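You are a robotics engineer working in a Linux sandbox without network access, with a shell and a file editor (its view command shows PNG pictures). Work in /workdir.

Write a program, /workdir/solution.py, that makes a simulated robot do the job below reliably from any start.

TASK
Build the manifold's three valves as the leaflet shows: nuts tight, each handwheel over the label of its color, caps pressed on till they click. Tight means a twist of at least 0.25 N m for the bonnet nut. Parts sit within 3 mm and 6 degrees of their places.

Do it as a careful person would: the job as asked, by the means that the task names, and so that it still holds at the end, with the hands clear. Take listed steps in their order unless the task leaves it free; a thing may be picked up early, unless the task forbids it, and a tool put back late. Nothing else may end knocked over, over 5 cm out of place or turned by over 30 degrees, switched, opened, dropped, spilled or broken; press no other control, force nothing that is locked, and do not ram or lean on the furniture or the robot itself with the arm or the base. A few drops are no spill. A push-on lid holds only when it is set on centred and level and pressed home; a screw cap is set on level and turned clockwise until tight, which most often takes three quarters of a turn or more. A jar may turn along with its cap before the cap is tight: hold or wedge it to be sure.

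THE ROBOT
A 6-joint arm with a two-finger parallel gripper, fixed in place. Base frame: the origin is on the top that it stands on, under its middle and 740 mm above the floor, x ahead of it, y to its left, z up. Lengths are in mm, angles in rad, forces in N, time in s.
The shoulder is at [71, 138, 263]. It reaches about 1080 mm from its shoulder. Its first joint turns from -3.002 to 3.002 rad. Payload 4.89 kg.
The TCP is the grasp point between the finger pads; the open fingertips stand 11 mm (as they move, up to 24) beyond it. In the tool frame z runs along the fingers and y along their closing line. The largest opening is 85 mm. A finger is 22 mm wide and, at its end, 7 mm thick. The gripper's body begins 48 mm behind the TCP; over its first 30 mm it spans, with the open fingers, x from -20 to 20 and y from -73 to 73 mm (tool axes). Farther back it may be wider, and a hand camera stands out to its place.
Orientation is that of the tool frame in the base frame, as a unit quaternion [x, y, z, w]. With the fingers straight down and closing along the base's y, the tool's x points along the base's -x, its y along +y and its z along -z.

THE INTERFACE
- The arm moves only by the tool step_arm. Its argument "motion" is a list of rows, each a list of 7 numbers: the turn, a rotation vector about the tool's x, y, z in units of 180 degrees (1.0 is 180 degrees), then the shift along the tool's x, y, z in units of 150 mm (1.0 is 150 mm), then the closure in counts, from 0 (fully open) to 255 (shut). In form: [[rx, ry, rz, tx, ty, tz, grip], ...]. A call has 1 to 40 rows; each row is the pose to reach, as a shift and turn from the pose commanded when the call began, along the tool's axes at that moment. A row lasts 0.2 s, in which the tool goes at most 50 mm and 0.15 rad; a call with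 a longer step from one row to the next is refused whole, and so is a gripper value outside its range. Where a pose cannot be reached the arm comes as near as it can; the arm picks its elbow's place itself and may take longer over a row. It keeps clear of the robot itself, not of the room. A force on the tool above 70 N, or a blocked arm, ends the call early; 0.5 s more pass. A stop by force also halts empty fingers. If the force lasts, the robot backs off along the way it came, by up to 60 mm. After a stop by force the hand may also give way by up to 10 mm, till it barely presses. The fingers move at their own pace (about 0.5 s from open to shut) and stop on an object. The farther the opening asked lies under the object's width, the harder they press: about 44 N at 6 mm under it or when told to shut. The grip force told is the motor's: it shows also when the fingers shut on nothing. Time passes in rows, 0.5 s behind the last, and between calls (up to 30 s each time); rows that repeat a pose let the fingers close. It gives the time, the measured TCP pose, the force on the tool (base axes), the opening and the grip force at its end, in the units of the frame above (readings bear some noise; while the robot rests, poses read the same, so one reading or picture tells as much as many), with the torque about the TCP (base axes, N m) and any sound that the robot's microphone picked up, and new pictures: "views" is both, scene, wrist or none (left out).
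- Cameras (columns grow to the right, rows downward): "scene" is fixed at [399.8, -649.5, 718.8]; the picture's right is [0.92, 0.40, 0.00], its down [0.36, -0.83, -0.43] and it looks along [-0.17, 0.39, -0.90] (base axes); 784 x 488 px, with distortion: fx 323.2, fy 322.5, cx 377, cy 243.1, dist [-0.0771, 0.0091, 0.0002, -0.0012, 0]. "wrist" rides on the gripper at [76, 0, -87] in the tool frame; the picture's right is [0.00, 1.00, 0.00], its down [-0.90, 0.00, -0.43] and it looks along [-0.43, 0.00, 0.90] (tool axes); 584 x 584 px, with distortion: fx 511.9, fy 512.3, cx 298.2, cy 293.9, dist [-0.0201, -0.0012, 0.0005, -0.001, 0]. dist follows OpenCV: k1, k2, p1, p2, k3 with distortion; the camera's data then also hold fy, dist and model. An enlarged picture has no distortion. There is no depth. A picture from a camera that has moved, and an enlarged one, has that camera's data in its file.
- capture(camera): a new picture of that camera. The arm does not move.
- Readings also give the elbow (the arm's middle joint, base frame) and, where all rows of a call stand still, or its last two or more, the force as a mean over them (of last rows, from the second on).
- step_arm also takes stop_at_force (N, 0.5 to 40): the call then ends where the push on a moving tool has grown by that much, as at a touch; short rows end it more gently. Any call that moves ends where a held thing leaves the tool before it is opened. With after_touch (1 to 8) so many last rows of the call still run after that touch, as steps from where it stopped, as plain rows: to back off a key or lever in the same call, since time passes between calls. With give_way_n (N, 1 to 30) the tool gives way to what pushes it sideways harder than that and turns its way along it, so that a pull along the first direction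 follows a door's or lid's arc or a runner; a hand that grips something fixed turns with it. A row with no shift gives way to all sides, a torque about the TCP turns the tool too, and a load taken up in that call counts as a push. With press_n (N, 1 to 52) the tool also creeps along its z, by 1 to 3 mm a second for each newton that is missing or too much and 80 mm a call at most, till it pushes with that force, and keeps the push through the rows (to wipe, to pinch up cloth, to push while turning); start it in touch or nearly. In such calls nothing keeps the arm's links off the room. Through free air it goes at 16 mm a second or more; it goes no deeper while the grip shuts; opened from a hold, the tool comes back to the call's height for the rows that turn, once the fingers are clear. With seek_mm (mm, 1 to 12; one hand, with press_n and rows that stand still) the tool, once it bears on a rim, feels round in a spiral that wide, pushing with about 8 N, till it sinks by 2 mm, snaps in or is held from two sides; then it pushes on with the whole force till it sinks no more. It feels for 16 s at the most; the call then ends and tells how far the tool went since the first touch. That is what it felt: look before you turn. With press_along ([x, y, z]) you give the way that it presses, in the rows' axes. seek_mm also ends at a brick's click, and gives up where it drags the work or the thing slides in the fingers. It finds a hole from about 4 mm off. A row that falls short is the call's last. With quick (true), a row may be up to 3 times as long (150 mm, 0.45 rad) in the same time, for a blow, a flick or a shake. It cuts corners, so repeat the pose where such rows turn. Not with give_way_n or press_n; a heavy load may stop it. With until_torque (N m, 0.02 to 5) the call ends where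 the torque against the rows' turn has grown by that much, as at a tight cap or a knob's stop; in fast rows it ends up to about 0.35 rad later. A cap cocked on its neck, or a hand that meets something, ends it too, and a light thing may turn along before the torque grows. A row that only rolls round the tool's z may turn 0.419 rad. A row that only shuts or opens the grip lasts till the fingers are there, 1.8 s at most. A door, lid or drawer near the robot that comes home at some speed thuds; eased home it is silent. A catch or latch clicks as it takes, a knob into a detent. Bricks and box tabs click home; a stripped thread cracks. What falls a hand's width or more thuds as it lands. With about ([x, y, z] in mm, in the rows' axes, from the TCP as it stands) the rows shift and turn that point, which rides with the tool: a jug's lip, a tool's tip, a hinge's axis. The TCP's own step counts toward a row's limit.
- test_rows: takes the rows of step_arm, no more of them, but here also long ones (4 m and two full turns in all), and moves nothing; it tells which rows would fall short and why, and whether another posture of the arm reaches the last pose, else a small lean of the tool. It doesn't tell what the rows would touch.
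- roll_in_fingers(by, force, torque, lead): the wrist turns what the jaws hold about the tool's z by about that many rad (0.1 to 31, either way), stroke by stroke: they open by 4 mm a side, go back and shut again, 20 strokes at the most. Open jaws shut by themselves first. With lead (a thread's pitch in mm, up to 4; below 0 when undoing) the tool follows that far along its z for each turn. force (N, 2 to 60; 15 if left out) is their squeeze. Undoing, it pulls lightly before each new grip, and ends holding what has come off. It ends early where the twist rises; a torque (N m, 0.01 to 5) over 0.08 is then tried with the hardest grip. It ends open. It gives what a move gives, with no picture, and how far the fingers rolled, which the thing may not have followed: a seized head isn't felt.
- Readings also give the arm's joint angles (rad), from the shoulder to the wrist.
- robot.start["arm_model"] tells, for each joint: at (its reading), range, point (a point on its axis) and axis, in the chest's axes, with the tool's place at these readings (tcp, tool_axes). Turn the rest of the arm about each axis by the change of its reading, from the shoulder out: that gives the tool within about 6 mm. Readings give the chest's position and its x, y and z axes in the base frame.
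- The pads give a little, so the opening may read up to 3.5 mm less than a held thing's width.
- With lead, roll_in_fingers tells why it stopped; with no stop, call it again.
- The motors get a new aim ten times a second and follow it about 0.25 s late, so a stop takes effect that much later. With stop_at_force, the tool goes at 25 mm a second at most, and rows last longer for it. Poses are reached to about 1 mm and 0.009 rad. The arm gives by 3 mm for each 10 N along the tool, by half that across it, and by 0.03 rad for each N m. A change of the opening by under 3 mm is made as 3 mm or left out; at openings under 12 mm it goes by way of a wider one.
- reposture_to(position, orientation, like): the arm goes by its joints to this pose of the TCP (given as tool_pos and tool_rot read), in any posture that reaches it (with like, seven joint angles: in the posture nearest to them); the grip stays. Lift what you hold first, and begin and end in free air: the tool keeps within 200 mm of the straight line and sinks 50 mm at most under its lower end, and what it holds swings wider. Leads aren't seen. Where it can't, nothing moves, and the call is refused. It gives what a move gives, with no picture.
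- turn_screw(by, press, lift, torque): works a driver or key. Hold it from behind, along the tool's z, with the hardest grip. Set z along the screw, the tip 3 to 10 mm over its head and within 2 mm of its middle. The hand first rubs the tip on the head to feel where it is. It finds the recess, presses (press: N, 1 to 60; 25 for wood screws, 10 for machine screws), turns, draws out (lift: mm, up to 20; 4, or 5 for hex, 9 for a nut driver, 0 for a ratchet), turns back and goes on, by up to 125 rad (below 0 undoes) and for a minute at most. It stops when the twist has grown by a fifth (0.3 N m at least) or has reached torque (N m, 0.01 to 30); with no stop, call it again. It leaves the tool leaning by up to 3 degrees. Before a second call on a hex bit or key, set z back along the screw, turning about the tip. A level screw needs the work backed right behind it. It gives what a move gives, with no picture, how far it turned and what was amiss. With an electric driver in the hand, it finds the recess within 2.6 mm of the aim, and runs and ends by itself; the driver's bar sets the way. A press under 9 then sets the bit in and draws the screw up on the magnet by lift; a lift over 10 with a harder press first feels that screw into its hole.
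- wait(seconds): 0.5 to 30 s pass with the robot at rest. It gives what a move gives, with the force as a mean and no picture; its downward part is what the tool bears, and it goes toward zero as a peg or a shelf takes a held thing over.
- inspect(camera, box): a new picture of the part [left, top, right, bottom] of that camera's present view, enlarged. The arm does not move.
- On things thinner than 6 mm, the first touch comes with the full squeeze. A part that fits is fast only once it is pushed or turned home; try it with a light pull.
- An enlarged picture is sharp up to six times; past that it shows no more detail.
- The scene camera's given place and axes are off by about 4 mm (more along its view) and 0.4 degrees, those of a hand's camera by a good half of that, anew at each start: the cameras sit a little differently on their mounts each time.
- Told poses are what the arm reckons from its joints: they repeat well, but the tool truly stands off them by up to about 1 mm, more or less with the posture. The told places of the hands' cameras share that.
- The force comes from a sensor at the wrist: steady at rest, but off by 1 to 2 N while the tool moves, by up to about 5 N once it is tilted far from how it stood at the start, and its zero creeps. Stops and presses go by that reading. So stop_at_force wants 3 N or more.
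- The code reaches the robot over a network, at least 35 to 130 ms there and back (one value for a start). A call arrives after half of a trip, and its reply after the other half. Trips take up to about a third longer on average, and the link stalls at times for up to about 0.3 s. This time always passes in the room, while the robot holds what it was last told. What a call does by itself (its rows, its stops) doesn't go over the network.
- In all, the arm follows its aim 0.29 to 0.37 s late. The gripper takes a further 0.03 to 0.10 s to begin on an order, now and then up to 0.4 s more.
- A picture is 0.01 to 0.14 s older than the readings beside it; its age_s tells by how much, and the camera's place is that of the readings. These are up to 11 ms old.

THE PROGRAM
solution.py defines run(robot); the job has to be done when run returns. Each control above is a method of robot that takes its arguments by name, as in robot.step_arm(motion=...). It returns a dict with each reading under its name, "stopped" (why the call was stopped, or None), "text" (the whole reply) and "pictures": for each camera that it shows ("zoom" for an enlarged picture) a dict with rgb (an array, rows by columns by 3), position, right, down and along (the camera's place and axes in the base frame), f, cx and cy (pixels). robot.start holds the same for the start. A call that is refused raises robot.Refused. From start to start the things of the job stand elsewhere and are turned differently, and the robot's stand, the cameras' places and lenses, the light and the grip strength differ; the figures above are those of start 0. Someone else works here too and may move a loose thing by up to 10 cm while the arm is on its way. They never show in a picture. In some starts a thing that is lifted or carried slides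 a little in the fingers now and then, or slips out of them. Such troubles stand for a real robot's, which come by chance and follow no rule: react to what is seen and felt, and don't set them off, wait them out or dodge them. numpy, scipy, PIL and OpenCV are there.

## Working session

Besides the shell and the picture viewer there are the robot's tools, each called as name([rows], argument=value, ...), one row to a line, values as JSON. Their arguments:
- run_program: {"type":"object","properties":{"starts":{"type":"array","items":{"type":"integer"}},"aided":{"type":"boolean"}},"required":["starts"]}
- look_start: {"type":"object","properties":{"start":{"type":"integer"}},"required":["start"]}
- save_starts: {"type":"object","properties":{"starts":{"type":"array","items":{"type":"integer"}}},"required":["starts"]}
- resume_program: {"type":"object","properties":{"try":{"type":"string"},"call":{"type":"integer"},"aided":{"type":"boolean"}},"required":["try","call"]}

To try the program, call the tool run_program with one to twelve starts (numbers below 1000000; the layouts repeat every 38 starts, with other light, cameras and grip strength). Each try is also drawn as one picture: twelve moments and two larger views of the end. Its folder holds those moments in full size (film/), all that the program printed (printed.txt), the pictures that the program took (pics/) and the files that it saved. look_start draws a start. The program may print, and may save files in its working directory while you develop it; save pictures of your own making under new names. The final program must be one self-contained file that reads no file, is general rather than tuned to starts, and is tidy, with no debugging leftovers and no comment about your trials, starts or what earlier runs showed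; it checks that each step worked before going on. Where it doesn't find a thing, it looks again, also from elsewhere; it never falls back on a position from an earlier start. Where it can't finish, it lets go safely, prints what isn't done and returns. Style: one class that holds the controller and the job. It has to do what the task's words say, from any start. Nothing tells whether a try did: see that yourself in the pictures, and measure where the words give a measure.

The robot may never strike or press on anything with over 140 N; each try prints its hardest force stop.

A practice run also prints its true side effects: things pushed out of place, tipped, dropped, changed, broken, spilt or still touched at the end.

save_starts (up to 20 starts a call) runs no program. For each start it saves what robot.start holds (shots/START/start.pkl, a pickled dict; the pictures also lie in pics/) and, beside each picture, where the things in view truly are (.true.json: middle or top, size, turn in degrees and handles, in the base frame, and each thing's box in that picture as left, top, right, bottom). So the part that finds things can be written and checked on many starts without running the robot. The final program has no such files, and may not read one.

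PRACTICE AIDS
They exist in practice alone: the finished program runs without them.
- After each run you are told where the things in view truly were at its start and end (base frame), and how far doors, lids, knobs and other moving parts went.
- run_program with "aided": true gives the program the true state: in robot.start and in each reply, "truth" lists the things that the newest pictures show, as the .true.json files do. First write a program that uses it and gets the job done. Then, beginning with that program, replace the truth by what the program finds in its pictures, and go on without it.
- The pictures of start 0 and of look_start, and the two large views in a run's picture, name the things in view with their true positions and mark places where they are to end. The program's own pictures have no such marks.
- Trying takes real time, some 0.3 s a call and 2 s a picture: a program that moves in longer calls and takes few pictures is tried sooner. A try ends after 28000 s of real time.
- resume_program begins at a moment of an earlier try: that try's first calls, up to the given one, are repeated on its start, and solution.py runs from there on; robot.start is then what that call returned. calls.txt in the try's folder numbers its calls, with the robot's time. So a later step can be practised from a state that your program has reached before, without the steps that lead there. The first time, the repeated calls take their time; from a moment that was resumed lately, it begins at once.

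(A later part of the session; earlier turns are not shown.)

```bash
cd /workdir; ls -la . src; wc -l src/*; cat src/a_head.py src/b_arm.py
```

```text
.:
total 88
drwxr-xr-x  7 agent agent 4096 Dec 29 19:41 .
drwxr-xr-x 22 root  root  4096 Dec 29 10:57 ..
-rw-r--r--  1 agent agent 3229 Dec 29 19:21 base.py
-rw-r--r--  1 agent agent 1243 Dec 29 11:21 cal.py
-rw-r--r--  1 agent agent 3773 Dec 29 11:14 lay.pkl
-rw-r--r--  1 agent agent 2196 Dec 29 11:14 lay.py
-rw-r--r--  1 agent agent 1334 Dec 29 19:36 lay2.py
-rw-r--r--  1 agent agent 1633 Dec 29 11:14 lib.py
-rw-r--r--  1 agent agent  656 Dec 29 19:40 m1.py
-rw-r--r--  1 agent agent 1021 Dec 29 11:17 meas.py
-rw-r--r--  1 agent agent 2280 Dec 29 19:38 ov.py
drwxr-xr-x  2 agent agent 4096 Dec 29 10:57 pics
-rw-r--r--  1 agent agent 1381 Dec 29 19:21 probe.py
drwxr-xr-x 10 agent agent 4096 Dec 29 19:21 runs
-rw-r--r--  1 agent agent  288 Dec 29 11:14 sh.py
-rw-r--r--  1 agent agent  670 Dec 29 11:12 sheet.py
drwxr-xr-x 30 agent agent 4096 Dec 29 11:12 shots
-rw-r--r--  1 agent agent 4610 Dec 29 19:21 solution.py
drwxr-xr-x  2 agent agent 4096 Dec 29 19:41 src
drwxr-xr-x  3 agent agent 4096 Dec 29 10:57 start0
-rw-r--r--  1 agent agent 1138 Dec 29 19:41 t1.py

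src:
total 44
drwxr-xr-x 2 agent agent  4096 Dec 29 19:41 .
drwxr-xr-x 7 agent agent  4096 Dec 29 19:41 ..
-rw-r--r-- 1 agent agent  3150 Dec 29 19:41 a_head.py
-rw-r--r-- 1 agent agent 12758 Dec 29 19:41 b_arm.py
-rw-r--r-- 1 agent agent  9764 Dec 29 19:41 c_cam.py
-rw-r--r-- 1 agent agent  1367 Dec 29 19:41 dev.py
   83 src/a_head.py
  234 src/b_arm.py
  170 src/c_cam.py
   22 src/dev.py
  509 total
"""Builds the manifold's three valves in the leaflet's order.

Lengths are in mm, angles in rad, forces in N. A pose is a 4 x 4 matrix in the base frame.
"""
from itertools import permutations, product
from types import SimpleNamespace as Record

import cv2
import numpy as np
from scipy.optimize import least_squares
from scipy.spatial.transform import Rotation

UP = np.array([0.0, 0.0, 1.0])
COLOURS = ("red", "green", "blue")

# The manifold, in its own frame: origin on the bench under the middle neck, x along the pipe.
PITCH = 93.0
NECK_TOP = 84.0
LABEL_Y, LABEL_Z = -44.0, 14.0

# radius, height: the part's outline.  width: what the pads close on.  hold: height of the fingertips
# over the part's foot.  entry, seat: height of its foot where it first meets the valve and at home.
SHAPES = {
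    "cartridge": Record(radius=13.0, height=64.0, width=16.0, hold=23.0, entry=84.0, seat=66.0),
    "nut": Record(radius=19.5, height=16.0, width=39.0, hold=2.0, entry=130.0, seat=81.0),
    "cover": Record(radius=24.5, height=22.0, width=48.5, hold=3.0, entry=130.0, seat=74.0),
    "wheel": Record(radius=27.5, height=16.0, width=53.0, hold=2.0, entry=130.0, seat=106.0),
    "cap": Record(radius=9.0, height=16.0, width=18.0, hold=2.0, entry=130.0, seat=122.0),
}

# How far the fingertips stand beyond the TCP, by opening.
TIP_REACH = ([0, 16, 32, 42, 52, 65, 85], [24.0, 23.9, 23.1, 22.0, 20.4, 17.4, 10.6])
CAMERA_AT = np.array([76.0, 0.0, -87.0])
CAMERA_AXES = Rotation.from_euler("ZX", [np.pi / 2, -0.4435]).as_matrix()


class ValveBuilder:
    """The controller and the job."""

    def __init__(self, robot):
        self.robot = robot
        self.reading = robot.start
        self.opening = 85.0
        self.measure_arm(robot.start["arm_model"], robot.start["chest position"])
        self.camera_error = np.zeros(6)
        self.wood = {}
        self.frame = None
        self.valves = []
        self.parts = []
        self.furniture = []
        self.held = None

    # ------------------------------------------------------------------ geometry

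    @staticmethod
    def make_pose(position, axes=np.eye(3)):
        pose = np.zeros(np.broadcast_shapes(np.shape(position)[:-1], np.shape(axes)[:-2]) + (4, 4))
        pose[..., :3, :3], pose[..., :3, 3], pose[..., 3, 3] = axes, position, 1.0
        return pose

    @staticmethod
    def turn(axis, angle):
        return Rotation.from_euler(axis, angle).as_matrix()

    @staticmethod
    def apply(pose, points):
        return np.asarray(points, float) @ pose[:3, :3].T + pose[:3, 3]

    @staticmethod
    def shifted(pose, shift):
        pose = pose.copy()
        pose[..., :3, 3] += shift
        return pose

    def tool_axes(self, yaw, lean=0.0):
        """Fingers down with the camera toward yaw; a positive lean points them to the camera's side."""
        return self.turn("z", yaw) @ np.diag([1.0, -1.0, -1.0]) @ self.turn("y", lean)

    def on_manifold(self, x, y, z=0.0):
        return self.apply(self.frame, np.stack(np.broadcast_arrays(x, y, z), -1))

    def in_manifold_frame(self, points):
        return self.apply(np.linalg.inv(self.frame), points)

    # ------------------------------------------------------------------ arm model

    def measure_arm(self, model, chest):
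        base, _, _, elbow, wrist1, wrist2, wrist3 = np.array(model["point"]) + chest
        across, roll_axis = np.array(model["axis"][1]), np.array(model["axis"][6])
        wrist3 = wrist3 + roll_axis * ((wrist2 - wrist3) @ roll_axis)
        self.base = base
        self.upper_arm = np.linalg.norm(np.cross(elbow - base, across))
        self.forearm = np.linalg.norm(np.cross(wrist1 - elbow, across))
        self.side_offset = (wrist2 - base) @ across
        self.wrist_link = np.linalg.norm(wrist3 - wrist2)
        self.hand_length = np.linalg.norm(np.array(model["tcp"]) + chest - wrist3)
        self.longest = self.upper_arm + self.forearm - 8.0

    @staticmethod
    def arm_plane(azimuth):
        cos, sin, zero = np.cos(azimuth), np.sin(azimuth), np.zeros_like(azimuth)
        return np.stack([cos, sin, zero], -1), np.stack([-sin, cos, zero], -1)

    def posture(self, pose):
        """Pose to [azimuth, wrist radius, wrist height, pitch, side lean, roll].

        Straight lines in these numbers stay within reach and within the wrist's range.
        """
        x, z = pose[..., :3, 0], pose[..., :3, 2]
        wrist = pose[..., :3, 3] - self.hand_length * z - self.base
        radius = np.maximum(np.hypot(wrist[..., 0], wrist[..., 1]), self.side_offset)
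        azimuth = np.arctan2(wrist[..., 1], wrist[..., 0]) - np.arcsin(self.side_offset / radius)
        out, across = self.arm_plane(azimuth)
        pitch = np.arctan2((z * out).sum(-1), -z[..., 2])
        link = np.cos(pitch)[..., None] * out + np.sin(pitch)[..., None] * UP
        wrist = wrist - self.wrist_link * link
        roll = np.arctan2(-(np.cross(link, x) * z).sum(-1), -(link * x).sum(-1))
        lean = np.arcsin(np.clip((z * across).sum(-1), -1, 1))
        return np.stack([azimuth, (wrist * out).sum(-1), wrist[..., 2], pitch, lean, roll], -1)

    def links(self, posture):
        """The tool's pose and the arm's joint points for postures."""
        _, radius, height, pitch, lean, roll = np.moveaxis(posture[..., None], -2, 0)
        out, across = self.arm_plane(posture[..., 0])
        link = np.cos(pitch) * out + np.sin(pitch) * UP
        z = np.cos(lean) * (np.sin(pitch) * out - np.cos(pitch) * UP) + np.sin(lean) * across
        x = -np.cos(roll) * link - np.sin(roll) * np.cross(z, link)
        wrist1 = self.base + radius * out + height * UP
        wrist2 = wrist1 + self.side_offset * across
        tcp = wrist2 + self.wrist_link * link + self.hand_length * z
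        span = np.maximum(np.hypot(radius, height), 1.0)
        rise = np.arctan2(height, radius) + np.arccos(np.clip(
            (self.upper_arm ** 2 + span ** 2 - self.forearm ** 2) / (2 * self.upper_arm * span), -1, 1))
        elbow = self.base + self.upper_arm * (np.cos(rise) * out + np.sin(rise) * UP)
        pose = self.make_pose(tcp, np.stack([x, np.cross(z, x), z], -1))
        return Record(pose=pose, elbow=elbow, wrist1=wrist1, wrist2=wrist2, link=link, across=across)

    def in_reach(self, posture):
        span = np.hypot(posture[..., 1], posture[..., 2])
        return ((span < self.longest) & (span > 135) & (posture[..., 1] > 40)
                & (np.abs(posture[..., 0]) < 2.9) & (np.abs(posture[..., 5]) < 2.97))

    @staticmethod
    def tip_reach(opening):
        return float(np.interp(opening, *TIP_REACH))

    def hand_spheres(self, opening):
        """The hand as spheres [x, y, z, radius] in the tool frame; the first twelve are the fingertips."""
        tip, half = self.tip_reach(opening), opening / 2
        sides = (-1, 1)
        spheres = [(x, s * (half + 3.5), tip - z, 4.5) for s in sides for x in (-7, 0, 7) for z in (4.5, 12)]
        spheres += [(x, s * (half + 8), tip - z, 8) for s in sides for x in (-4, 4) for z in (24, 36)]
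        spheres += [(x, s * (half + 17), tip - 52, 15) for s in sides for x in (-6, 6)]
        spheres += [(0, s * (opening / 8 + 44), -66, 21) for s in sides]
        spheres += [(0, 0, -z, 44) for z in (92, 125, 160, 200, 242, 265)]
        spheres += [(85, 0, -102, 28), (52, 0, -125, 16)]
        if self.held is not None:
            shape = SHAPES[self.held.kind]
            rim = self.circle(shape.radius - 8, 4.0, 8)
            spheres += [(*point, 8) for point in self.apply(self.held.in_hand, rim)]
        return np.array(spheres, float)

    @staticmethod
    def circle(radius, height, count):
        angle = np.linspace(0, 2 * np.pi, count, endpoint=False)
        return np.stack([radius * np.cos(angle), radius * np.sin(angle), np.full(count, height)], -1)

    def block(self, centre, half, rounding=0.0, axes=np.eye(3)):
        """An obstacle: a box whose upright edges are grown by a rounding."""
        return Record(pose=self.make_pose(centre, axes), half=np.array(half, float), rounding=rounding)

    def column(self, foot, radius, height):
        return self.block([foot[0], foot[1], height / 2], [0, 0, height / 2], radius)

    @staticmethod
    def distance(points, block):
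        local = np.abs((points - block.pose[:3, 3]) @ block.pose[:3, :3]) - block.half
        flat = np.linalg.norm(np.maximum(local[..., :2], 0), axis=-1)
        flat += np.minimum(local[..., :2].max(-1), 0) - block.rounding
        both = np.stack([flat, local[..., 2]], -1)
        return np.linalg.norm(np.maximum(both, 0), axis=-1) + np.minimum(both.max(-1), 0)

    def obstacles(self, ignore=()):
        blocks = [self.block([10, -42, 88], [138, 170, 14]), self.column([0, 0], 100, 80),
                  self.column(self.base, 72, 335), self.column([-81, -178], 40, 1000)] + self.furniture
        for valve in self.valves:
            if not any(valve is other for other in ignore):
                blocks += [self.column(valve.neck, radius, top) for radius, top in valve.outline]
        for part in self.parts:
            if part is not self.held and not any(part is other for other in ignore):
                blocks += self.outline(part)
        return blocks

    def outline(self, part):
        shape = SHAPES[part.kind]
        centre = self.apply(part.pose, [0, 0, shape.height / 2])
        return [self.block(centre, [0, 0, shape.height / 2], shape.radius, part.pose[:3, :3])]

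    def clearance(self, postures, opening, ignore=()):
        """The least gap between the arm and anything known, for each posture."""
        arm, hand = self.links(postures), self.hand_spheres(opening)
        axes, tcp = arm.pose[..., :3, :3], arm.pose[..., None, :3, 3]
        hand_points = hand[:, :3] @ np.swapaxes(axes, -1, -2) + tcp
        arm_points = [arm.wrist1 + (arm.elbow - arm.wrist1) * part for part in (0.0, 0.15, 0.3, 0.5)]
        arm_points += [arm.wrist1 + offset * arm.across for offset in (-25, 45, 90)]
        arm_points += [arm.wrist2 + offset * arm.link for offset in (-15, 45)]
        points = np.concatenate([hand_points, np.stack(arm_points, -2)], -2)
        radii = np.r_[hand[:, 3], np.full(len(arm_points), 46.0)]
        body = slice(20, 34)
        gap = (points[..., body, 2] - radii[body]).min(-1)
        for part in (0.0, 0.12, 0.25, 0.4, 0.6):
            centre = self.base + (arm.elbow - self.base) * part + 140 * arm.across
            gaps = np.linalg.norm(points - centre[..., None, :], axis=-1) - radii - (68 if part == 0 else 52)
            gap = np.minimum(gap, gaps.min(-1))
        for block in self.obstacles(ignore):
            gap = np.minimum(gap, (self.distance(points, block) - radii).min(-1))
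        return np.where(self.in_reach(postures), gap, -1000.0)

    # ------------------------------------------------------------------ motion

    @property
    def pose(self):
        return self.make_pose(self.reading["tool_pos"], Rotation.from_quat(self.reading["tool_rot"]).as_matrix())

    def rows(self, poses, start):
        local = np.linalg.inv(start) @ np.array(poses)
        turns = Rotation.from_matrix(local[:, :3, :3]).as_rotvec() / np.pi
        closure = np.full((len(local), 1), np.clip(255 * (1 - self.opening / 85), 0, 255))
        return np.hstack([turns, local[:, :3, 3] / 150, closure]).tolist()

    def send(self, poses, start, **options):
        """Moves through the poses; says whether the move ran to its end."""
        self.reading = self.robot.step_arm(motion=self.rows(poses, start), **options)
        return not self.reading["stopped"] and "out of reach" not in self.reading["text"]

    def steps(self, start, goal, step=45.0):
        turn = Rotation.from_matrix(start[:3, :3].T @ goal[:3, :3]).as_rotvec()
        shift = goal[:3, 3] - start[:3, 3]
        count = int(np.ceil(max(np.linalg.norm(shift) / step, np.linalg.norm(turn) / 0.13, 1)))
        part = np.arange(1, count + 1)[:, None] / count
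        return list(self.make_pose(start[:3, 3] + part * shift,
                                   start[:3, :3] @ Rotation.from_rotvec(part * turn).as_matrix()))

    def line(self, goal, step=45.0, rest=0, **options):
        start = self.pose
        step = max(step, np.linalg.norm(goal[:3, 3] - start[:3, 3]) / 36)
        return self.send(self.steps(start, goal, step) + [goal] * rest, start, **options)

    def nudge(self, shift, **options):
        return self.line(self.shifted(self.pose, shift), **options)

    def jaws(self, opening, rest=0):
        self.opening = float(np.clip(opening, 0, 85))
        self.line(self.pose, rest=rest)

    def raised(self, posture, height, pull_in):
        posture = posture.copy()
        posture[2] += max(0.0, height - self.links(posture).pose[2, 3])
        posture[1] = min(max(posture[1] - pull_in, min(posture[1], 330.0)),
                         np.sqrt(max((self.longest - 1) ** 2 - posture[2] ** 2, 0.0)))
        return posture

    def sample(self, corners, spacing):
        """Postures along straight legs, so close that no step is longer than that part of a row."""
        path = []
        for a, b in zip(corners, corners[1:]):
            poses = self.links(np.linspace(a, b, 21)).pose
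            moves = np.linalg.inv(poses[:-1]) @ poses[1:]
            shift = np.linalg.norm(moves[:, :3, 3], axis=1).max() / 46
            turn = Rotation.from_matrix(moves[:, :3, :3]).magnitude().max() / 0.138
            count = int(np.ceil(20 * max(shift, turn) / spacing - 0.01))
            path += list(np.linspace(a, b, count + 1)[1:])
        return np.array(path or [corners[-1]])

    def routes(self, start, goal):
        """Ways from one pose to another that touch nothing known, the best first."""
        a, b = self.posture(start), self.posture(goal)
        low = 0.0
        if np.linalg.norm((goal - start)[:2, 3]) > 25:
            hand = self.hand_spheres(self.opening)
            tallest = max([self.top_of(part) for part in self.parts if part is not self.held], default=0)
            low = max(tallest, 25.0) + 12 + (hand[:, 2] + hand[:, 3]).max()
        choices = []
        for height, pull_in in product((0, 130, 165, 200, 250, 320, 400), (0, 120)):
            height = max(height, low)
            corners = [a, self.raised(a, height, pull_in), self.raised(b, height, pull_in), b]
            path = self.sample(corners, 0.4)
            gaps = self.clearance(path, self.opening)
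            floor = min(0.0, self.clearance(np.array([a, b]), self.opening).min() - 1)
            if gaps.min() > floor or (gaps[3:].min() > 0 and gaps.min() < -999):
                cost = (np.clip(22 - gaps, 0, 30) ** 2).sum() / 10 + len(path) + 0.05 * (height + pull_in)
                choices.append((cost, corners))
        return [corners for _, corners in sorted(choices, key=lambda choice: choice[0])]

    def top_of(self, part):
        shape = SHAPES[part.kind]
        return shape.height if abs(part.pose[2, 2]) > 0.9 else 2 * shape.radius

    def would_reach(self, poses):
        reply = self.robot.test_rows(motion=self.rows(poses, self.pose))
        return "short" not in reply["text"]

    def travel(self, goal, then=(), **options):
        """Goes to the goal by a free way, from where the poses in `then` can be reached; says if it did."""
        for corners in self.routes(self.pose, goal)[:3]:
            sketch = list(self.links(self.sample(corners, 4.0)).pose)
            if not self.would_reach(sketch[-38:] + list(then)):
                continue
            poses = list(self.links(self.sample(corners, 1.0)).pose)
            poses += [goal] * (1 if options else 0)
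            start = self.pose
            while len(poses) > 20:
                if not self.send(poses[:18], start):
                    return False
                start, poses = poses[17], poses[18:]
            return self.send(poses, start, **options)
        return False
```

```bash
cd /workdir; cat src/c_cam.py src/dev.py; cat lib.py; cat t1.py; cat sh.py; ls tries* runs* 2>/dev/null
```

```text
    # ------------------------------------------------------------------ pictures

    def shot(self, picture, camera="wrist"):
        """A picture with its camera model; the wrist camera's known mounting error is taken out."""
        told = self.make_pose(picture["position"], np.stack([picture[k] for k in ("right", "down", "along")], -1))
        told[:3, :3] = Rotation.from_matrix(told[:3, :3]).as_matrix()
        lens = np.array([[picture["f"], 0, picture["cx"]], [0, picture.get("fy", picture["f"]), picture["cy"]],
                         [0, 0, 1.0]])
        shot = Record(camera=camera, told=told, pose=told, lens=lens, rgb=picture["rgb"].astype(np.float32),
                      dist=np.array(picture.get("dist", np.zeros(5)), float), tones=None,
                      opening=self.reading["width"])
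        if camera == "wrist":
            shot.pose = self.corrected(told, self.camera_error)
            shot.tool = told @ np.linalg.inv(self.make_pose(CAMERA_AT, CAMERA_AXES))
        return shot

    def corrected(self, told, error):
        return told @ self.make_pose(error[:3], Rotation.from_rotvec(error[3:]).as_matrix())

    def view(self):
        """The wrist camera's picture from where the arm stands."""
        picture = self.reading.get("pictures", {}).get("wrist")
        if picture is None:
            picture = self.robot.capture(camera="wrist")["pictures"]["wrist"]
        return self.shot(picture)

    def close_up(self, point, radius):
        """An enlarged wrist picture of a ball round that point."""
        model = self.shot(self.robot.start["pictures"]["wrist"])
        model.pose = self.corrected(self.pose @ self.make_pose(CAMERA_AT, CAMERA_AXES), self.camera_error)
        size = model.rgb.shape[0]
        half = np.clip(radius * model.lens[0, 0] / np.linalg.norm(point - model.pose[:3, 3]), 49, size / 2)
        u, v = np.clip(self.project(model, point), half, size - half)
        box = [int(u - half), int(v - half), int(u + half), int(v + half)]
        return self.shot(self.robot.inspect(camera="wrist", box=box)["pictures"]["zoom"])

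    @staticmethod
    def project(shot, points, pose=None):
        pose = shot.pose if pose is None else pose
        local = (np.asarray(points, float) - pose[:3, 3]) @ pose[:3, :3]
        x, y = np.moveaxis(local[..., :2] / np.maximum(local[..., 2:], 1.0), -1, 0)
        k1, k2, p1, p2, k3 = shot.dist
        r2 = np.minimum(x * x + y * y, 3.0)
        gain = 1 + r2 * (k1 + r2 * (k2 + r2 * k3))
        x, y = x * gain + 2 * p1 * x * y + p2 * (r2 + 2 * x * x), y * gain + p1 * (r2 + 2 * y * y) + 2 * p2 * x * y
        return np.stack([x, y], -1) * np.diag(shot.lens)[:2] + shot.lens[:2, 2]

    @staticmethod
    def at_height(shot, pixels, height):
        flat = cv2.undistortPoints(np.asarray(pixels, float).reshape(-1, 1, 2), shot.lens, shot.dist)[:, 0]
        rays = np.c_[flat, np.ones(len(flat))] @ shot.pose[:3, :3].T
        return shot.pose[:3, 3] + rays * (height - shot.pose[2, 3]) / np.minimum(rays[:, 2:], -0.05)

    def lookup(self, shot, image, points):
        """The image's values where the points show; NaN outside the picture."""
        pixels = self.project(shot, points).astype(np.float32)
        flat = pixels.reshape(-1, 2)
        grid = np.resize(flat, (-(-len(flat) // 1000), 1000, 2))
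        values = cv2.remap(image, grid, None, cv2.INTER_LINEAR, borderValue=(np.nan,) * 4)
        return values.reshape(-1, *image.shape[2:])[:len(flat)].reshape(pixels.shape[:-1] + image.shape[2:])

    def tones(self, shot):
        """Per-pixel likeness (0 to 1) to the materials on the bench, judged against the bench's wood."""
        if shot.tones is None:
            level = np.log(cv2.GaussianBlur(shot.rgb, (0, 0), 0.8) + 5.0)
            warm, cool = level[..., 0] - level[..., 1], level[..., 2] - level[..., 1]
            woody = (warm > 0.03) & (warm < 0.55) & (cool < -0.1) & (cool > -0.75) & (level[..., 1] > 3.2)
            if woody.mean() > 0.25 or shot.camera not in self.wood:
                self.wood[shot.camera] = [np.median(channel[woody]) for channel in (warm, cool, level[..., 1])]
            warm, cool, light = [a - b for a, b in zip((warm, cool, level[..., 1]), self.wood[shot.camera])]
            ramp = self.ramp
            shot.tones = {
                "red": ramp(warm, 0.3, 0.5) * ramp(cool, -0.1, 0.1),
                "green": ramp(-warm, 0.5, 0.7) * ramp(-cool, -0.55, -0.35),
                "blue": ramp(cool, 0.6, 0.8) * ramp(-warm, 0.45, 0.6),
                "brass": ramp(-cool, 0.15, 0.35) * ramp(warm, -0.25, -0.15),
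            }
            shot.warm, shot.cool, shot.light = warm, cool, light
        return shot.tones

    @staticmethod
    def ramp(values, low, high):
        return np.clip((values - low) / (high - low), 0, 1).astype(np.float32)

    # ------------------------------------------------------------------ finding the manifold

    def label_blobs(self, shot):
        blobs = []
        for colour in COLOURS:
            mask = cv2.morphologyEx((self.tones(shot)[colour] > 0.5).astype(np.uint8), cv2.MORPH_CLOSE, np.ones((3, 3)))
            for contour in cv2.findContours(mask, cv2.RETR_EXTERNAL, cv2.CHAIN_APPROX_SIMPLE)[0]:
                if len(contour) >= 4:
                    points = self.at_height(shot, contour[:, 0], LABEL_Z)[:, :2]
                    centre, size, _ = cv2.minAreaRect(points.astype(np.float32))
                    if 22 < max(size) < 100 and 5 < min(size) < 42:
                        blobs.append(np.array(centre))
        return blobs

    def match_manifold(self, shot):
        """The best row of three labels with a brass pipe behind it: (score, frame, colours)."""
        tones = self.tones(shot)
        patch = np.array(list(product(np.linspace(-32, 32, 9), (-9, 9), [LABEL_Z]))) + [0, LABEL_Y, 0]
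        labels = np.array([patch + [x, 0, 0] for x in (-PITCH, 0, PITCH)])
        pipe = np.array(list(product(np.linspace(-130, 130, 27), (-6, 0, 6), [45])))
        best = (0.0, None, None)
        for a, b in permutations(self.label_blobs(shot), 2):
            length = np.linalg.norm(b - a)
            for first, second in ((-1, 1), (-1, 0), (0, 1)):
                if abs(length - (second - first) * PITCH) > 22:
                    continue
                frame = self.make_pose([0, 0, 0], self.turn("z", np.arctan2(*(b - a)[::-1])))
                frame[:2, 3] = (a + b) / 2 - self.apply(frame, [(first + second) * PITCH / 2, LABEL_Y, 0])[:2]
                seen = {colour: np.nan_to_num(self.lookup(shot, tones[colour], self.apply(frame, labels))).mean(1)
                        for colour in COLOURS}
                brass = np.nan_to_num(self.lookup(shot, tones["brass"], self.apply(frame, pipe))).mean()
                for order in permutations(COLOURS):
                    score = np.mean([seen[colour][i] for i, colour in enumerate(order)]) * min(1.0, brass / 0.6)
                    if score > best[0]:
                        best = (score, frame, order)
        return best

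    def look_down_at(self, point, height):
        """Takes a wrist picture that has the point near its middle; None if the arm can't get there."""
        offset = point[:2] - self.base[:2]
        azimuth, radius = np.arctan2(offset[1], offset[0]), np.linalg.norm(offset)
        yaw, lean, drop = np.array(list(product(np.radians(np.arange(-180, 180, 20)),
                                                np.radians([0, 12, 25]), (0, 40)))).T
        axes = self.tool_axes(azimuth + np.pi + yaw, lean)
        sight = axes @ CAMERA_AXES[:, 2]
        lift = height - drop + (axes @ CAMERA_AT)[:, 2]
        camera = np.r_[point[:2], 0.0] + sight * (lift / sight[:, 2])[:, None]
        poses = self.make_pose(camera - axes @ CAMERA_AT, axes)
        postures = self.posture(poses)
        gaps = self.clearance(postures, self.opening)
        turning = np.abs(postures[:, 5] - self.posture(self.pose)[5])
        cost = np.clip(50 - gaps, 0, None) + 6 * turning + 6 * np.abs(yaw) - 25 * lean + 0.5 * drop
        for index in [i for i in np.argsort(cost) if gaps[i] > 10][:4]:
            if self.travel(poses[index], views="wrist"):
                return self.view()
        return None

    def find_manifold(self):
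        score, frame, _ = self.match_manifold(self.shot(self.robot.start["pictures"]["scene"], "scene"))
        hints = [frame[:3, 3]] if score > 0.25 else []
        facing = self.posture(self.pose)[0]
        sweep = sorted(np.radians(np.arange(-90, 91, 36)), key=lambda azimuth: abs(azimuth - facing))
        hints += [self.base + self.apply(self.make_pose([0, 0, 0], self.turn("z", a)), [480, 0, 0]) for a in sweep]
        for hint in hints:
            for _ in range(2):
                shot = self.look_down_at(hint, 380)
                if shot is None:
                    break
                score, frame, colours = self.match_manifold(shot)
                if score > 0.7:
                    self.set_manifold(frame, colours)
                    return shot
                if score < 0.25:
                    break
                hint = frame[:3, 3]
        raise RuntimeError("the manifold was not found")

    def set_manifold(self, frame, colours):
        self.frame = frame
        self.valves = [Record(colour=colour, neck=self.on_manifold(x, 0, NECK_TOP), outline=[(19, NECK_TOP)], done=[])
                       for x, colour in zip((-PITCH, 0, PITCH), colours)]
        axes = frame[:3, :3]
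        self.furniture = [self.block(self.on_manifold(0, 0, 7), [160, 62, 7], 0, axes),
                          self.block(self.on_manifold(5, 0, 32), [168, 22, 32], 0, axes),
                          self.block(self.on_manifold(0, 22, 28), [PITCH + 8, 22, 28], 0, axes)]

import time as _time, pickle as _pickle
class Guard:
    def __init__(s,robot,calls=1500,secs=3000,log=True):
        s._r=robot; s._n=calls; s._t=_time.time()+secs; s._i=0; s._log=open('log.txt','w'); s.truth=None
    def __getattr__(s,k):
        v=getattr(s._r,k)
        if k in('start','Refused'): return v
        def f(**kw):
            s._n-=1; s._i+=1
            if s._n<0 or _time.time()>s._t: raise SystemExit('budget')
            r=v(**kw)
            skip=('time_s','tool_pos','tool_rot','force','moment','width','finger_force','joint angles','elbow','chest position','chest axes',"joints allow a turn about the tool's z of",'mean force')
            a={x:(len(y) if x=='motion' else y) for x,y in kw.items()}
            s._log.write('%d %s %s %s %s\n'%(s._i,k,a,' '.join(str(r[x]) for x in ('time_s','tool_pos','force','moment','width','finger_force') if x in r),'|'.join(l for l in r['text'].split('\n') if l.split(':')[0] not in skip)[:300])); s._log.flush()
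            if r.get('truth') is not None and r.get('pictures'):
                s.truth=r['truth']
                with open('truth.pkl','ab') as o: _pickle.dump((s._i,r['truth']),o)
            return r
        return f
    def note(s,*a):
        s._log.write('# '+' '.join(str(np.round(x,2).tolist()) if isinstance(x,(np.ndarray,float)) else str(x) for x in a)+'\n'); s._log.flush()
import pickle,json,numpy as np,cv2
from PIL import Image
def load(s):
    d=pickle.load(open(f'shots/{s}/start.pkl','rb'))
    t=json.load(open(f'shots/{s}/pics/000_scene.true.json'))['things']
    t2=json.load(open(f'shots/{s}/pics/000_wrist.true.json'))['things']
    for x in t2:
        if not any(x['centre']==y['centre'] for y in t): t.append(x)
    return d,t
def loadpic(fn):
    p=json.load(open(fn[:-4]+'.json'))
    p={k:(np.array(v) if isinstance(v,list) else v) for k,v in p.items()}
    p['rgb']=np.array(Image.open(fn).convert('RGB'))
    return p
def project(p,P):
    P=np.asarray(P,float); d=P-p['position']
    z=d@p['along']; x=d@p['right']/z; y=d@p['down']/z
    if 'dist' in p:
        k1,k2,p1,p2,k3=p['dist']; r2=x*x+y*y; g=1+r2*(k1+r2*(k2+r2*k3))
        x,y=x*g+2*p1*x*y+p2*(r2+2*x*x), y*g+p1*(r2+2*y*y)+2*p2*x*y
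    return np.stack([p['f']*x+p['cx'],p.get('fy',p['f'])*y+p['cy']],-1)
def ray(p,uv):
    uv=np.asarray(uv,float).reshape(-1,1,2)
    K=np.array([[p['f'],0,p['cx']],[0,p.get('fy',p['f']),p['cy']],[0,0,1]])
    n=cv2.undistortPoints(uv,K,np.array(p.get('dist',np.zeros(5)),float)).reshape(-1,2)
    return n[:,:1]*p['right']+n[:,1:]*p['down']+p['along']
def onplane(p,uv,z):
    r=ray(p,uv); return p['position']+r*((z-p['position'][2])/r[:,2:])
def ortho(p,c,half,res,z,yaw=0):
    a=np.arange(-half[0],half[0]+1e-6,res); b=np.arange(half[1],-half[1]-1e-6,-res)
    A,B=np.meshgrid(a,b); cs,sn=np.cos(yaw),np.sin(yaw)
    P=np.stack([c[0]+cs*A-sn*B,c[1]+sn*A+cs*B,np.full_like(A,z)],-1)
    uv=project(p,P).astype(np.float32)
    return cv2.remap(p['rgb'],uv[...,0],uv[...,1],cv2.INTER_CUBIC)
import importlib,sys,numpy as np
exec(''.join(open('src/'+f).read() for f in ('a_head.py','b_arm.py','c_cam.py')))
from lib import load
import pickle
res=pickle.load(open('lay.pkl','rb'))
class R: pass
for s in range(28):
    d,t=load(s); r=R(); r.start=d; b=ValveBuilder(r)
    if s==0:
        print(b.upper_arm,b.forearm,b.side_offset,b.wrist_link,b.hand_length,b.posture(b.pose),d['joint angles'],abs(b.links(b.posture(b.pose)).pose-b.pose).max(),b.links(b.posture(b.pose)).elbow)
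        print(b.shot(d['pictures']['wrist']).tool.round(4))
        T=b.make_pose([383.0,-437.3,67.0],Rotation.from_quat([0.456,0.791,-0.205,0.353]).as_matrix()); print(b.posture(T),'[-1.255, 0.848, 0.0, 2.412, 4.089, 1.417, -0.141]',abs(b.links(b.posture(T)).pose-T).max(),b.clearance(b.posture(T)[None],85))
    sc,f,o=b.match_manifold(b.shot(d['pictures']['scene'],'scene'))
    tl=b.shot(d['pictures']['wrist']).tool
    print(s,round(sc,2),None if f is None else (f[:2,3].round(),round(np.degrees(np.arctan2(f[1,0],f[0,0])))),o,(np.linalg.inv(b.pose)@tl)[:3,3].round(1),Rotation.from_matrix((np.linalg.inv(b.pose)@tl)[:3,:3]).as_rotvec().round(3))
import sys,numpy as np
from PIL import Image
from sheet import sheet
cols=int(sys.argv[1]); sc=float(sys.argv[2])
ims=[Image.open(f).convert('RGB') for f in sys.argv[3:]]
ims=[np.array(i.resize((int(i.width*sc),int(i.height*sc)),Image.LANCZOS)) for i in ims]
sheet(ims,cols,'/tmp/s.png')
runs:
002_start1
004_start13
005_start13
006_start13
007_start13
008_start13
009_start13
010_start13
```

```bash
cd /workdir; cat base.py probe.py; ls runs/*; cat runs/010_start13/printed.txt | head -60; cat shots/0/pics/000_scene.true.json | head -50
```

```text
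import numpy as np, cv2, pickle
from scipy.spatial.transform import Rotation as Rot
def down(a):
    c,s=np.cos(a),np.sin(a)
    return np.array([[c,s,0],[s,-c,0],[0,0,-1.]])
class B:
    def __init__(s,robot,grip=0):
        s.robot=robot; s.r=robot.start; s.grip=grip
    @property
    def p(s): return np.array(s.r['tool_pos'],float)
    @property
    def R(s): return Rot.from_quat(s.r['tool_rot']).as_matrix()
    def log(s,tag=''):
        r=s.r
        skip=('time_s','tool_pos','tool_rot','force','moment','width','finger_force','joint angles','elbow','chest position','chest axes',"joints allow a turn about the tool's z of",'mean force')
        print(tag,'t',r['time_s'],r['tool_pos'],'F',r['force'],'M',r['moment'],'w',r['width'],r['finger_force'],'|'.join(l for l in r['text'].split('\n') if l.split(':')[0] not in skip)[:260])
    def rows(s,poses,step=45,ang=.14):
        p0,R0=s.p,s.R; out=[]; pa,Ra=p0,R0
        for pb,Rb in poses:
            pb=np.array(pb,float)
            rv=Rot.from_matrix(Ra.T@Rb).as_rotvec()
            n=max(1,int(np.ceil(max(np.linalg.norm(pb-pa)/step,np.linalg.norm(rv)/ang))))
            for i in range(1,n+1):
                p=pa+(pb-pa)*i/n; R=Ra@Rot.from_rotvec(rv*i/n).as_matrix()
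                out.append([*(Rot.from_matrix(R0.T@R).as_rotvec()/np.pi),*(R0.T@(p-p0)/150),s.grip])
            pa,Ra=pb,Rb
        return [[float(v) for v in r] for r in out]
    def go(s,p,R=None,step=45,ang=.14,hold=0,**kw):
        R=s.R if R is None else R
        rv=Rot.from_matrix(s.R.T@R).as_rotvec()
        poses=[(p,R)]
        if abs(s.r['joint angles'][6]+rv[2])>3.0 and abs(rv[2])>.1:
            d=rv[2]-np.sign(rv[2])*2*np.pi
            poses=[((s.p+p)/2,s.R@Rot.from_rotvec([0,0,d/2]).as_matrix()),(p,R)]
        rows=s.rows(poses,step,ang)
        rows+=[rows[-1]]*hold
        if len(rows)>40:
            s.r=s.robot.step_arm(motion=rows[:25],**{k:v for k,v in kw.items() if k!='views'})
            assert 'out of reach' not in s.r['text'], s.r['text']
            if s.r['stopped']: return s.r
            s.n=getattr(s,'n',0)+1; assert s.n<100
            return s.go(p,R,step,ang,hold,**kw)
        s.r=s.robot.step_arm(motion=rows,**kw)
        assert 'out of reach' not in s.r['text'], s.r['text']
        return s.r
    def jaws(s,w,n=1,**kw):
        s.grip=float(np.clip(255*(1-w/85),0,255))
        s.r=s.robot.step_arm(motion=[[0,0,0,0,0,0,s.grip]]*n,**kw)
        return s.r
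    def zoom(s,P,half=49):
        c=s.cam(); d=np.array(P)-c[0]
        u=298.2+512*(d@c[1])/(d@c[3]); v=293.9+512*(d@c[2])/(d@c[3])
        u=np.clip(u,half,584-half); v=np.clip(v,half,584-half)
        return s.robot.inspect(camera='wrist',box=[int(u-half),int(v-half),int(u+half),int(v+half)])
    def cam(s):
        R=s.R
        return s.p+R@[76,0,-87],R@[0,1,0],R@[-.903,0,-.429],R@[-.429,0,.903]
import time
class Guard:
    def __init__(s,robot,calls=300,secs=600):
        s._r=robot; s._n=calls; s._t=time.time()+secs
    def __getattr__(s,k):
        v=getattr(s._r,k)
        if k in('start','Refused'): return v
        def f(**kw):
            s._n-=1
            if s._n<0 or time.time()>s._t: raise SystemExit('budget')
            return v(**kw)
        return f
def run(robot):
    robot=Guard(robot,120,500); b=B(robot)
    a=np.radians(135); N=np.array([195.0,-619.2])
    b.grip=80
    def pick(P,z,w,a1=135,d=90):
        b.go([*b.p[:2],190]); b.go([*P,190],down(np.radians(a1+d))); b.jaws(w+16)
        b.go([*P,z+30]); b.go([*P,z],step=10,hold=1); b.jaws(w-7); b.log('grip1'); b.jaws(w+14)
        b.go([*P,z+25]); b.go([*P,z+25],down(np.radians(a1)));b.go([*P,z],step=10,hold=1); b.jaws(w-7,2); b.log('grip2')
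        b.zoom(b.p+[0,0,-15],130)
        b.go([*P,190]); b.go([*N,190],down(a),hold=1); b.zoom(b.p+[0,0,-15],130); b.log('carried')
    def stepdown(z0,z1,f=6):
        b.go([*N,z0],down(a),hold=1); b.log('above')
        b.go([*N,z1],down(a),step=2,stop_at_force=f); b.log('touch')
    def press(f,n=8):
        b.r=robot.step_arm(motion=[[0,0,0,0,0,0,b.grip]]*n,press_n=f); b.log('press %d'%f)
    def leave(w):
        b.jaws(w+14); b.log('open'); b.go([*N,170],views='wrist',hold=1); b.zoom([*N,115],130)
        print([ (t['name'],t['centre'],t['tilt'],t['yaw']) for t in b.r['truth'] if np.hypot(*(np.array(t['centre'][:2])-N))<20])
    pick([371,-603],27,49)
    stepdown(160,90); press(10); press(20); leave(49)
    pick([154,-381],24,50,118,60)
    stepdown(160,120); press(10); press(20); press(30); leave(53)
    pick([451,-514],26.5,18)
    stepdown(160,130); press(10); press(20); press(30);press(45); leave(18)
runs/002_start1:
pics

runs/004_start13:
calls.txt
film
film.png
pics
printed.txt
solution.py

runs/005_start13:
calls.txt
film
film.png
pics
printed.txt
solution.py

runs/006_start13:
calls.txt
film
film.png
pics
printed.txt
solution.py

runs/007_start13:
calls.txt
film
film.png
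pics
printed.txt
solution.py

runs/008_start13:
calls.txt
film
film.png
pics
printed.txt
solution.py

runs/009_start13:
calls.txt
film
film.png
pics
printed.txt
solution.py

runs/010_start13:
calls.txt
film
film.png
pics
printed.txt
solution.py
grip1 t 152.7 [370.9, -602.9, 27.4] F [0.1, 0.5, 0.2] M [-0.07, 0.01, 0.02] w 48.3 23.1 
grip2 t 160.5 [371.7, -603.5, 27.4] F [-0.1, 0.3, -0.1] M [-0.06, -0.01, 0.0] w 48.3 26.1 
carried t 163.7 [195.2, -618.2, 189.7] F [0.1, 0.0, -0.8] M [-0.01, 0.01, 0.01] w 48.3 26.1 
above t 164.9 [194.7, -619.3, 160.0] F [-0.1, 0.4, -0.3] M [-0.06, -0.01, 0.02] w 48.3 25.6 
touch t 172.1 [195.1, -619.5, 101.3] F [-0.5, 0.4, 1.0] M [-0.05, -0.05, 0.01] w 48.3 25.6 stopped in row 33: the force on the tool changed by as much as was asked; the commanded pose now lies on the row's line, as far along as the tool got
press 10 t 174.4 [195.1, -619.5, 101.3] F [-0.5, 3.3, 9.6] M [-0.01, -0.01, 0.03] w 48.3 26.3 
press 20 t 176.7 [195.5, -620.1, 90.5] F [-0.6, 1.7, 13.7] M [-0.01, 0.03, -0.03] w 46.7 20.6 
open t 178.2 [195.5, -619.9, 90.4] F [0.1, 0.4, 0.1] M [-0.07, 0.01, 0.01] w 62.7 0.1 
[('valve cartridge', [194.0, -619.0, 98.0], 0, 87.0), ('chrome cover', [194.0, -619.0, 85.0], 0, -120.0), ('bonnet nut', [194.0, -619.0, 84.0], 0, 50.0)]
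grip1 t 187.4 [153.9, -381.6, 24.0] F [0.1, 0.3, 0.4] M [-0.08, 0.0, 0.01] w 52.8 38.4 
grip2 t 194.4 [154.4, -380.3, 24.3] F [0.0, 0.4, 0.3] M [-0.07, 0.02, 0.02] w 52.8 39.3 
carried t 198.1 [195.1, -618.6, 189.8] F [0.0, 0.5, -0.4] M [-0.08, 0.01, 0.01] w 52.8 39.4 
above t 199.2 [194.5, -619.5, 160.2] F [0.1, 0.5, -0.2] M [-0.08, 0.02, 0.01] w 52.8 39.6 
touch t 202.1 [194.4, -618.6, 143.8] F [-0.3, 1.2, -0.8] M [-0.07, 0.01, -0.01] w 52.8 39.0 stopped in row 11: the force on the tool changed by as much as was asked; the commanded pose now lies on the row's line, as far along as the tool got
press 10 t 204.3 [194.4, -618.6, 129.9] F [-2.2, 8.7, 7.0] M [-0.04, -0.01, 0.01] w 52.8 39.2 
press 20 t 206.6 [194.5, -618.9, 129.4] F [-2.8, 9.7, 19.1] M [0.11, 0.05, 0.02] w 52.8 39.5 
press 30 t 208.9 [196.3, -620.6, 117.0] F [2.0, 7.5, 22.0] M [0.05, -0.06, 0.02] w 52.8 38.2 
open t 210.4 [196.3, -620.5, 116.9] F [-0.1, 0.3, -0.1] M [-0.05, -0.02, 0.01] w 67.2 0.1 
[('valve cartridge', [194.0, -619.0, 98.0], 0, 87.0), ('chrome cover', [194.0, -619.0, 85.0], 0, -120.0), ('green handwheel', [194.0, -619.0, 114.0], 0, 14.0), ('bonnet nut', [194.0, -619.0, 84.0], 0, 50.0)]
grip1 t 221.0 [450.4, -513.3, 26.7] F [0.2, 0.4, 0.0] M [-0.07, 0.03, 0.0] w 17.9 24.9 
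grip2 t 228.8 [451.0, -514.4, 26.8] F [0.3, 0.3, 0.2] M [-0.05, 0.05, 0.0] w 17.9 26.2 
carried t 232.6 [195.2, -619.2, 189.7] F [0.3, 0.5, -0.3] M [-0.06, 0.07, -0.01] w 17.9 26.2 
above t 233.8 [194.8, -619.2, 160.2] F [-0.2, 0.4, -0.1] M [-0.07, -0.02, 0.02] w 17.9 26.1 
touch t 235.5 [195.3, -619.5, 154.7] F [2.4, -1.9, -0.6] M [-0.08, -0.07, 0.0] w 17.9 26.2 stopped in row 6: the force on the tool changed by as much as was asked; the commanded pose now lies on the row's line, as far along as the tool got
press 10 t 237.7 [195.1, -619.7, 149.9] F [3.0, 0.9, 8.9] M [-0.03, -0.01, 0.0] w 17.9 27.0 
press 20 t 240.0 [195.5, -619.9, 145.1] F [2.6, 5.1, 20.5] M [0.09, -0.03, 0.01] w 17.9 26.8 heard: snap
press 30 t 242.3 [195.5, -620.0, 145.1] F [2.5, 7.5, 29.7] M [0.25, -0.03, 0.02] w 17.9 26.3 
press 45 t 244.6 [195.5, -620.0, 145.0] F [2.2, 12.3, 45.3] M [0.38, -0.02, 0.01] w 17.9 26.0 
open t 246.5 [195.6, -619.9, 145.0] F [0.1, 0.0, 0.0] M [0.0, 0.02, 0.0] w 32.0 0.1 
[('valve cartridge', [194.0, -619.0, 98.0], 0, 87.0), ('chrome cover', [194.0, -619.0, 85.0], 0, -120.0), ('green handwheel', [194.0, -619.0, 114.0], 0, 14.0), ('stem cap', [194.0, -619.0, 130.0], 0, -6.0), ('bonnet nut', [194.0, -619.0, 84.0], 0, 50.0)]
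{"time_s": 0.0, "things": [{"name": "valve cartridge", "centre": [253.0, -447.0, 32.0], "size": [26.0, 26.0, 64.0], "yaw": -147.0, "tilt": 0, "foot_top_z": [0.0, 64.0], "box": [347, 269, 359, 283]}, {"name": "chrome cover", "centre": [267.0, -379.0, 11.0], "size": [49.0, 49.0, 22.0], "yaw": 128.0, "tilt": 0, "foot_top_z": [0.0, 22.0], "box": [361, 245, 381, 267]}, {"name": "blue handwheel", "centre": [34.0, -549.0, 8.0], "size": [53.0, 53.0, 16.0], "yaw": 62.0, "tilt": 0, "foot_top_z": [0.0, 16.0], "box": [240, 268, 262, 292]}, {"name": "valve cartridge", "centre": [384.0, -560.0, 32.0], "size": [26.0, 26.0, 64.0], "yaw": 162.0, "tilt": 0, "foot_top_z": [0.0, 64.0], "box": [380, 340, 393, 353]}, {"name": "chrome cover", "centre": [98.0, -335.0, 11.0], "size": [49.0, 49.0, 22.0], "yaw": 54.0, "tilt": 0, "foot_top_z": [0.0, 22.0], "box": [308, 207, 328, 226]}, {"name": "red handwheel", "centre": [-215.0, -461.0, 8.0], "size": [53.0, 53.0, 16.0], "yaw": 0.0, "tilt": 0, "foot_top_z": [0.0, 16.0], "box": [181, 203, 202, 224]}, {"name": "valve cartridge", "centre": [343.0, -850.0, 32.0], "size": [26.0, 26.0, 64.0], "yaw": -133.0, "tilt": 0, "foot_top_z": [0.0, 64.0], "box": [295, 474, 311, 492]}, {"name": "chrome cover", "centre": [15.0, -429.0, 11.0], "size": [49.0, 49.0, 22.0], "yaw": 177.0, "tilt": 0, "foot_top_z": [0.0, 22.0], "box": [260, 224, 281, 245]}, {"name": "green handwheel", "centre": [-119.0, -430.0, 8.0], "size": [53.0, 53.0, 16.0], "yaw": -164.0, "tilt": 0, "foot_top_z": [0.0, 16.0], "box": [216, 207, 238, 227]}, {"name": "bonnet nut", "centre": [493.0, -736.0, 8.0], "size": [39.0, 39.0, 16.0], "yaw": 69.0, "tilt": 0, "foot_top_z": [0.0, 16.0], "box": [391, 444, 412, 469]}, {"name": "stem cap", "centre": [326.0, -470.0, 8.0], "size": [18.0, 18.0, 16.0], "yaw":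 -157.0, "tilt": 0, "foot_top_z": [0.0, 16.0], "box": [374, 294, 383, 304]}, {"name": "bonnet nut", "centre": [163.0, -698.0, 8.0], "size": [39.0, 39.0, 16.0], "yaw": 126.0, "tilt": 0, "foot_top_z": [0.0, 16.0], "box": [253, 354, 275, 374]}, {"name": "stem cap", "centre": [225.0, -339.0, 8.0], "size": [18.0, 18.0, 16.0], "yaw": -180.0, "tilt": 0, "foot_top_z": [0.0, 16.0], "box": [359, 231, 366, 240]}, {"name": "bonnet nut", "centre": [134.0, -638.0, 8.0], "size": [39.0, 39.0, 16.0], "yaw": 111.0, "tilt": 0, "foot_top_z": [0.0, 16.0], "box": [258, 322, 277, 342]}, {"name": "stem cap", "centre": [231.0, -706.0, 8.0], "size": [18.0, 18.0, 16.0], "yaw": -10.0, "tilt": 0, "foot_top_z": [0.0, 16.0], "box": [285, 377, 295, 387]}]}
```

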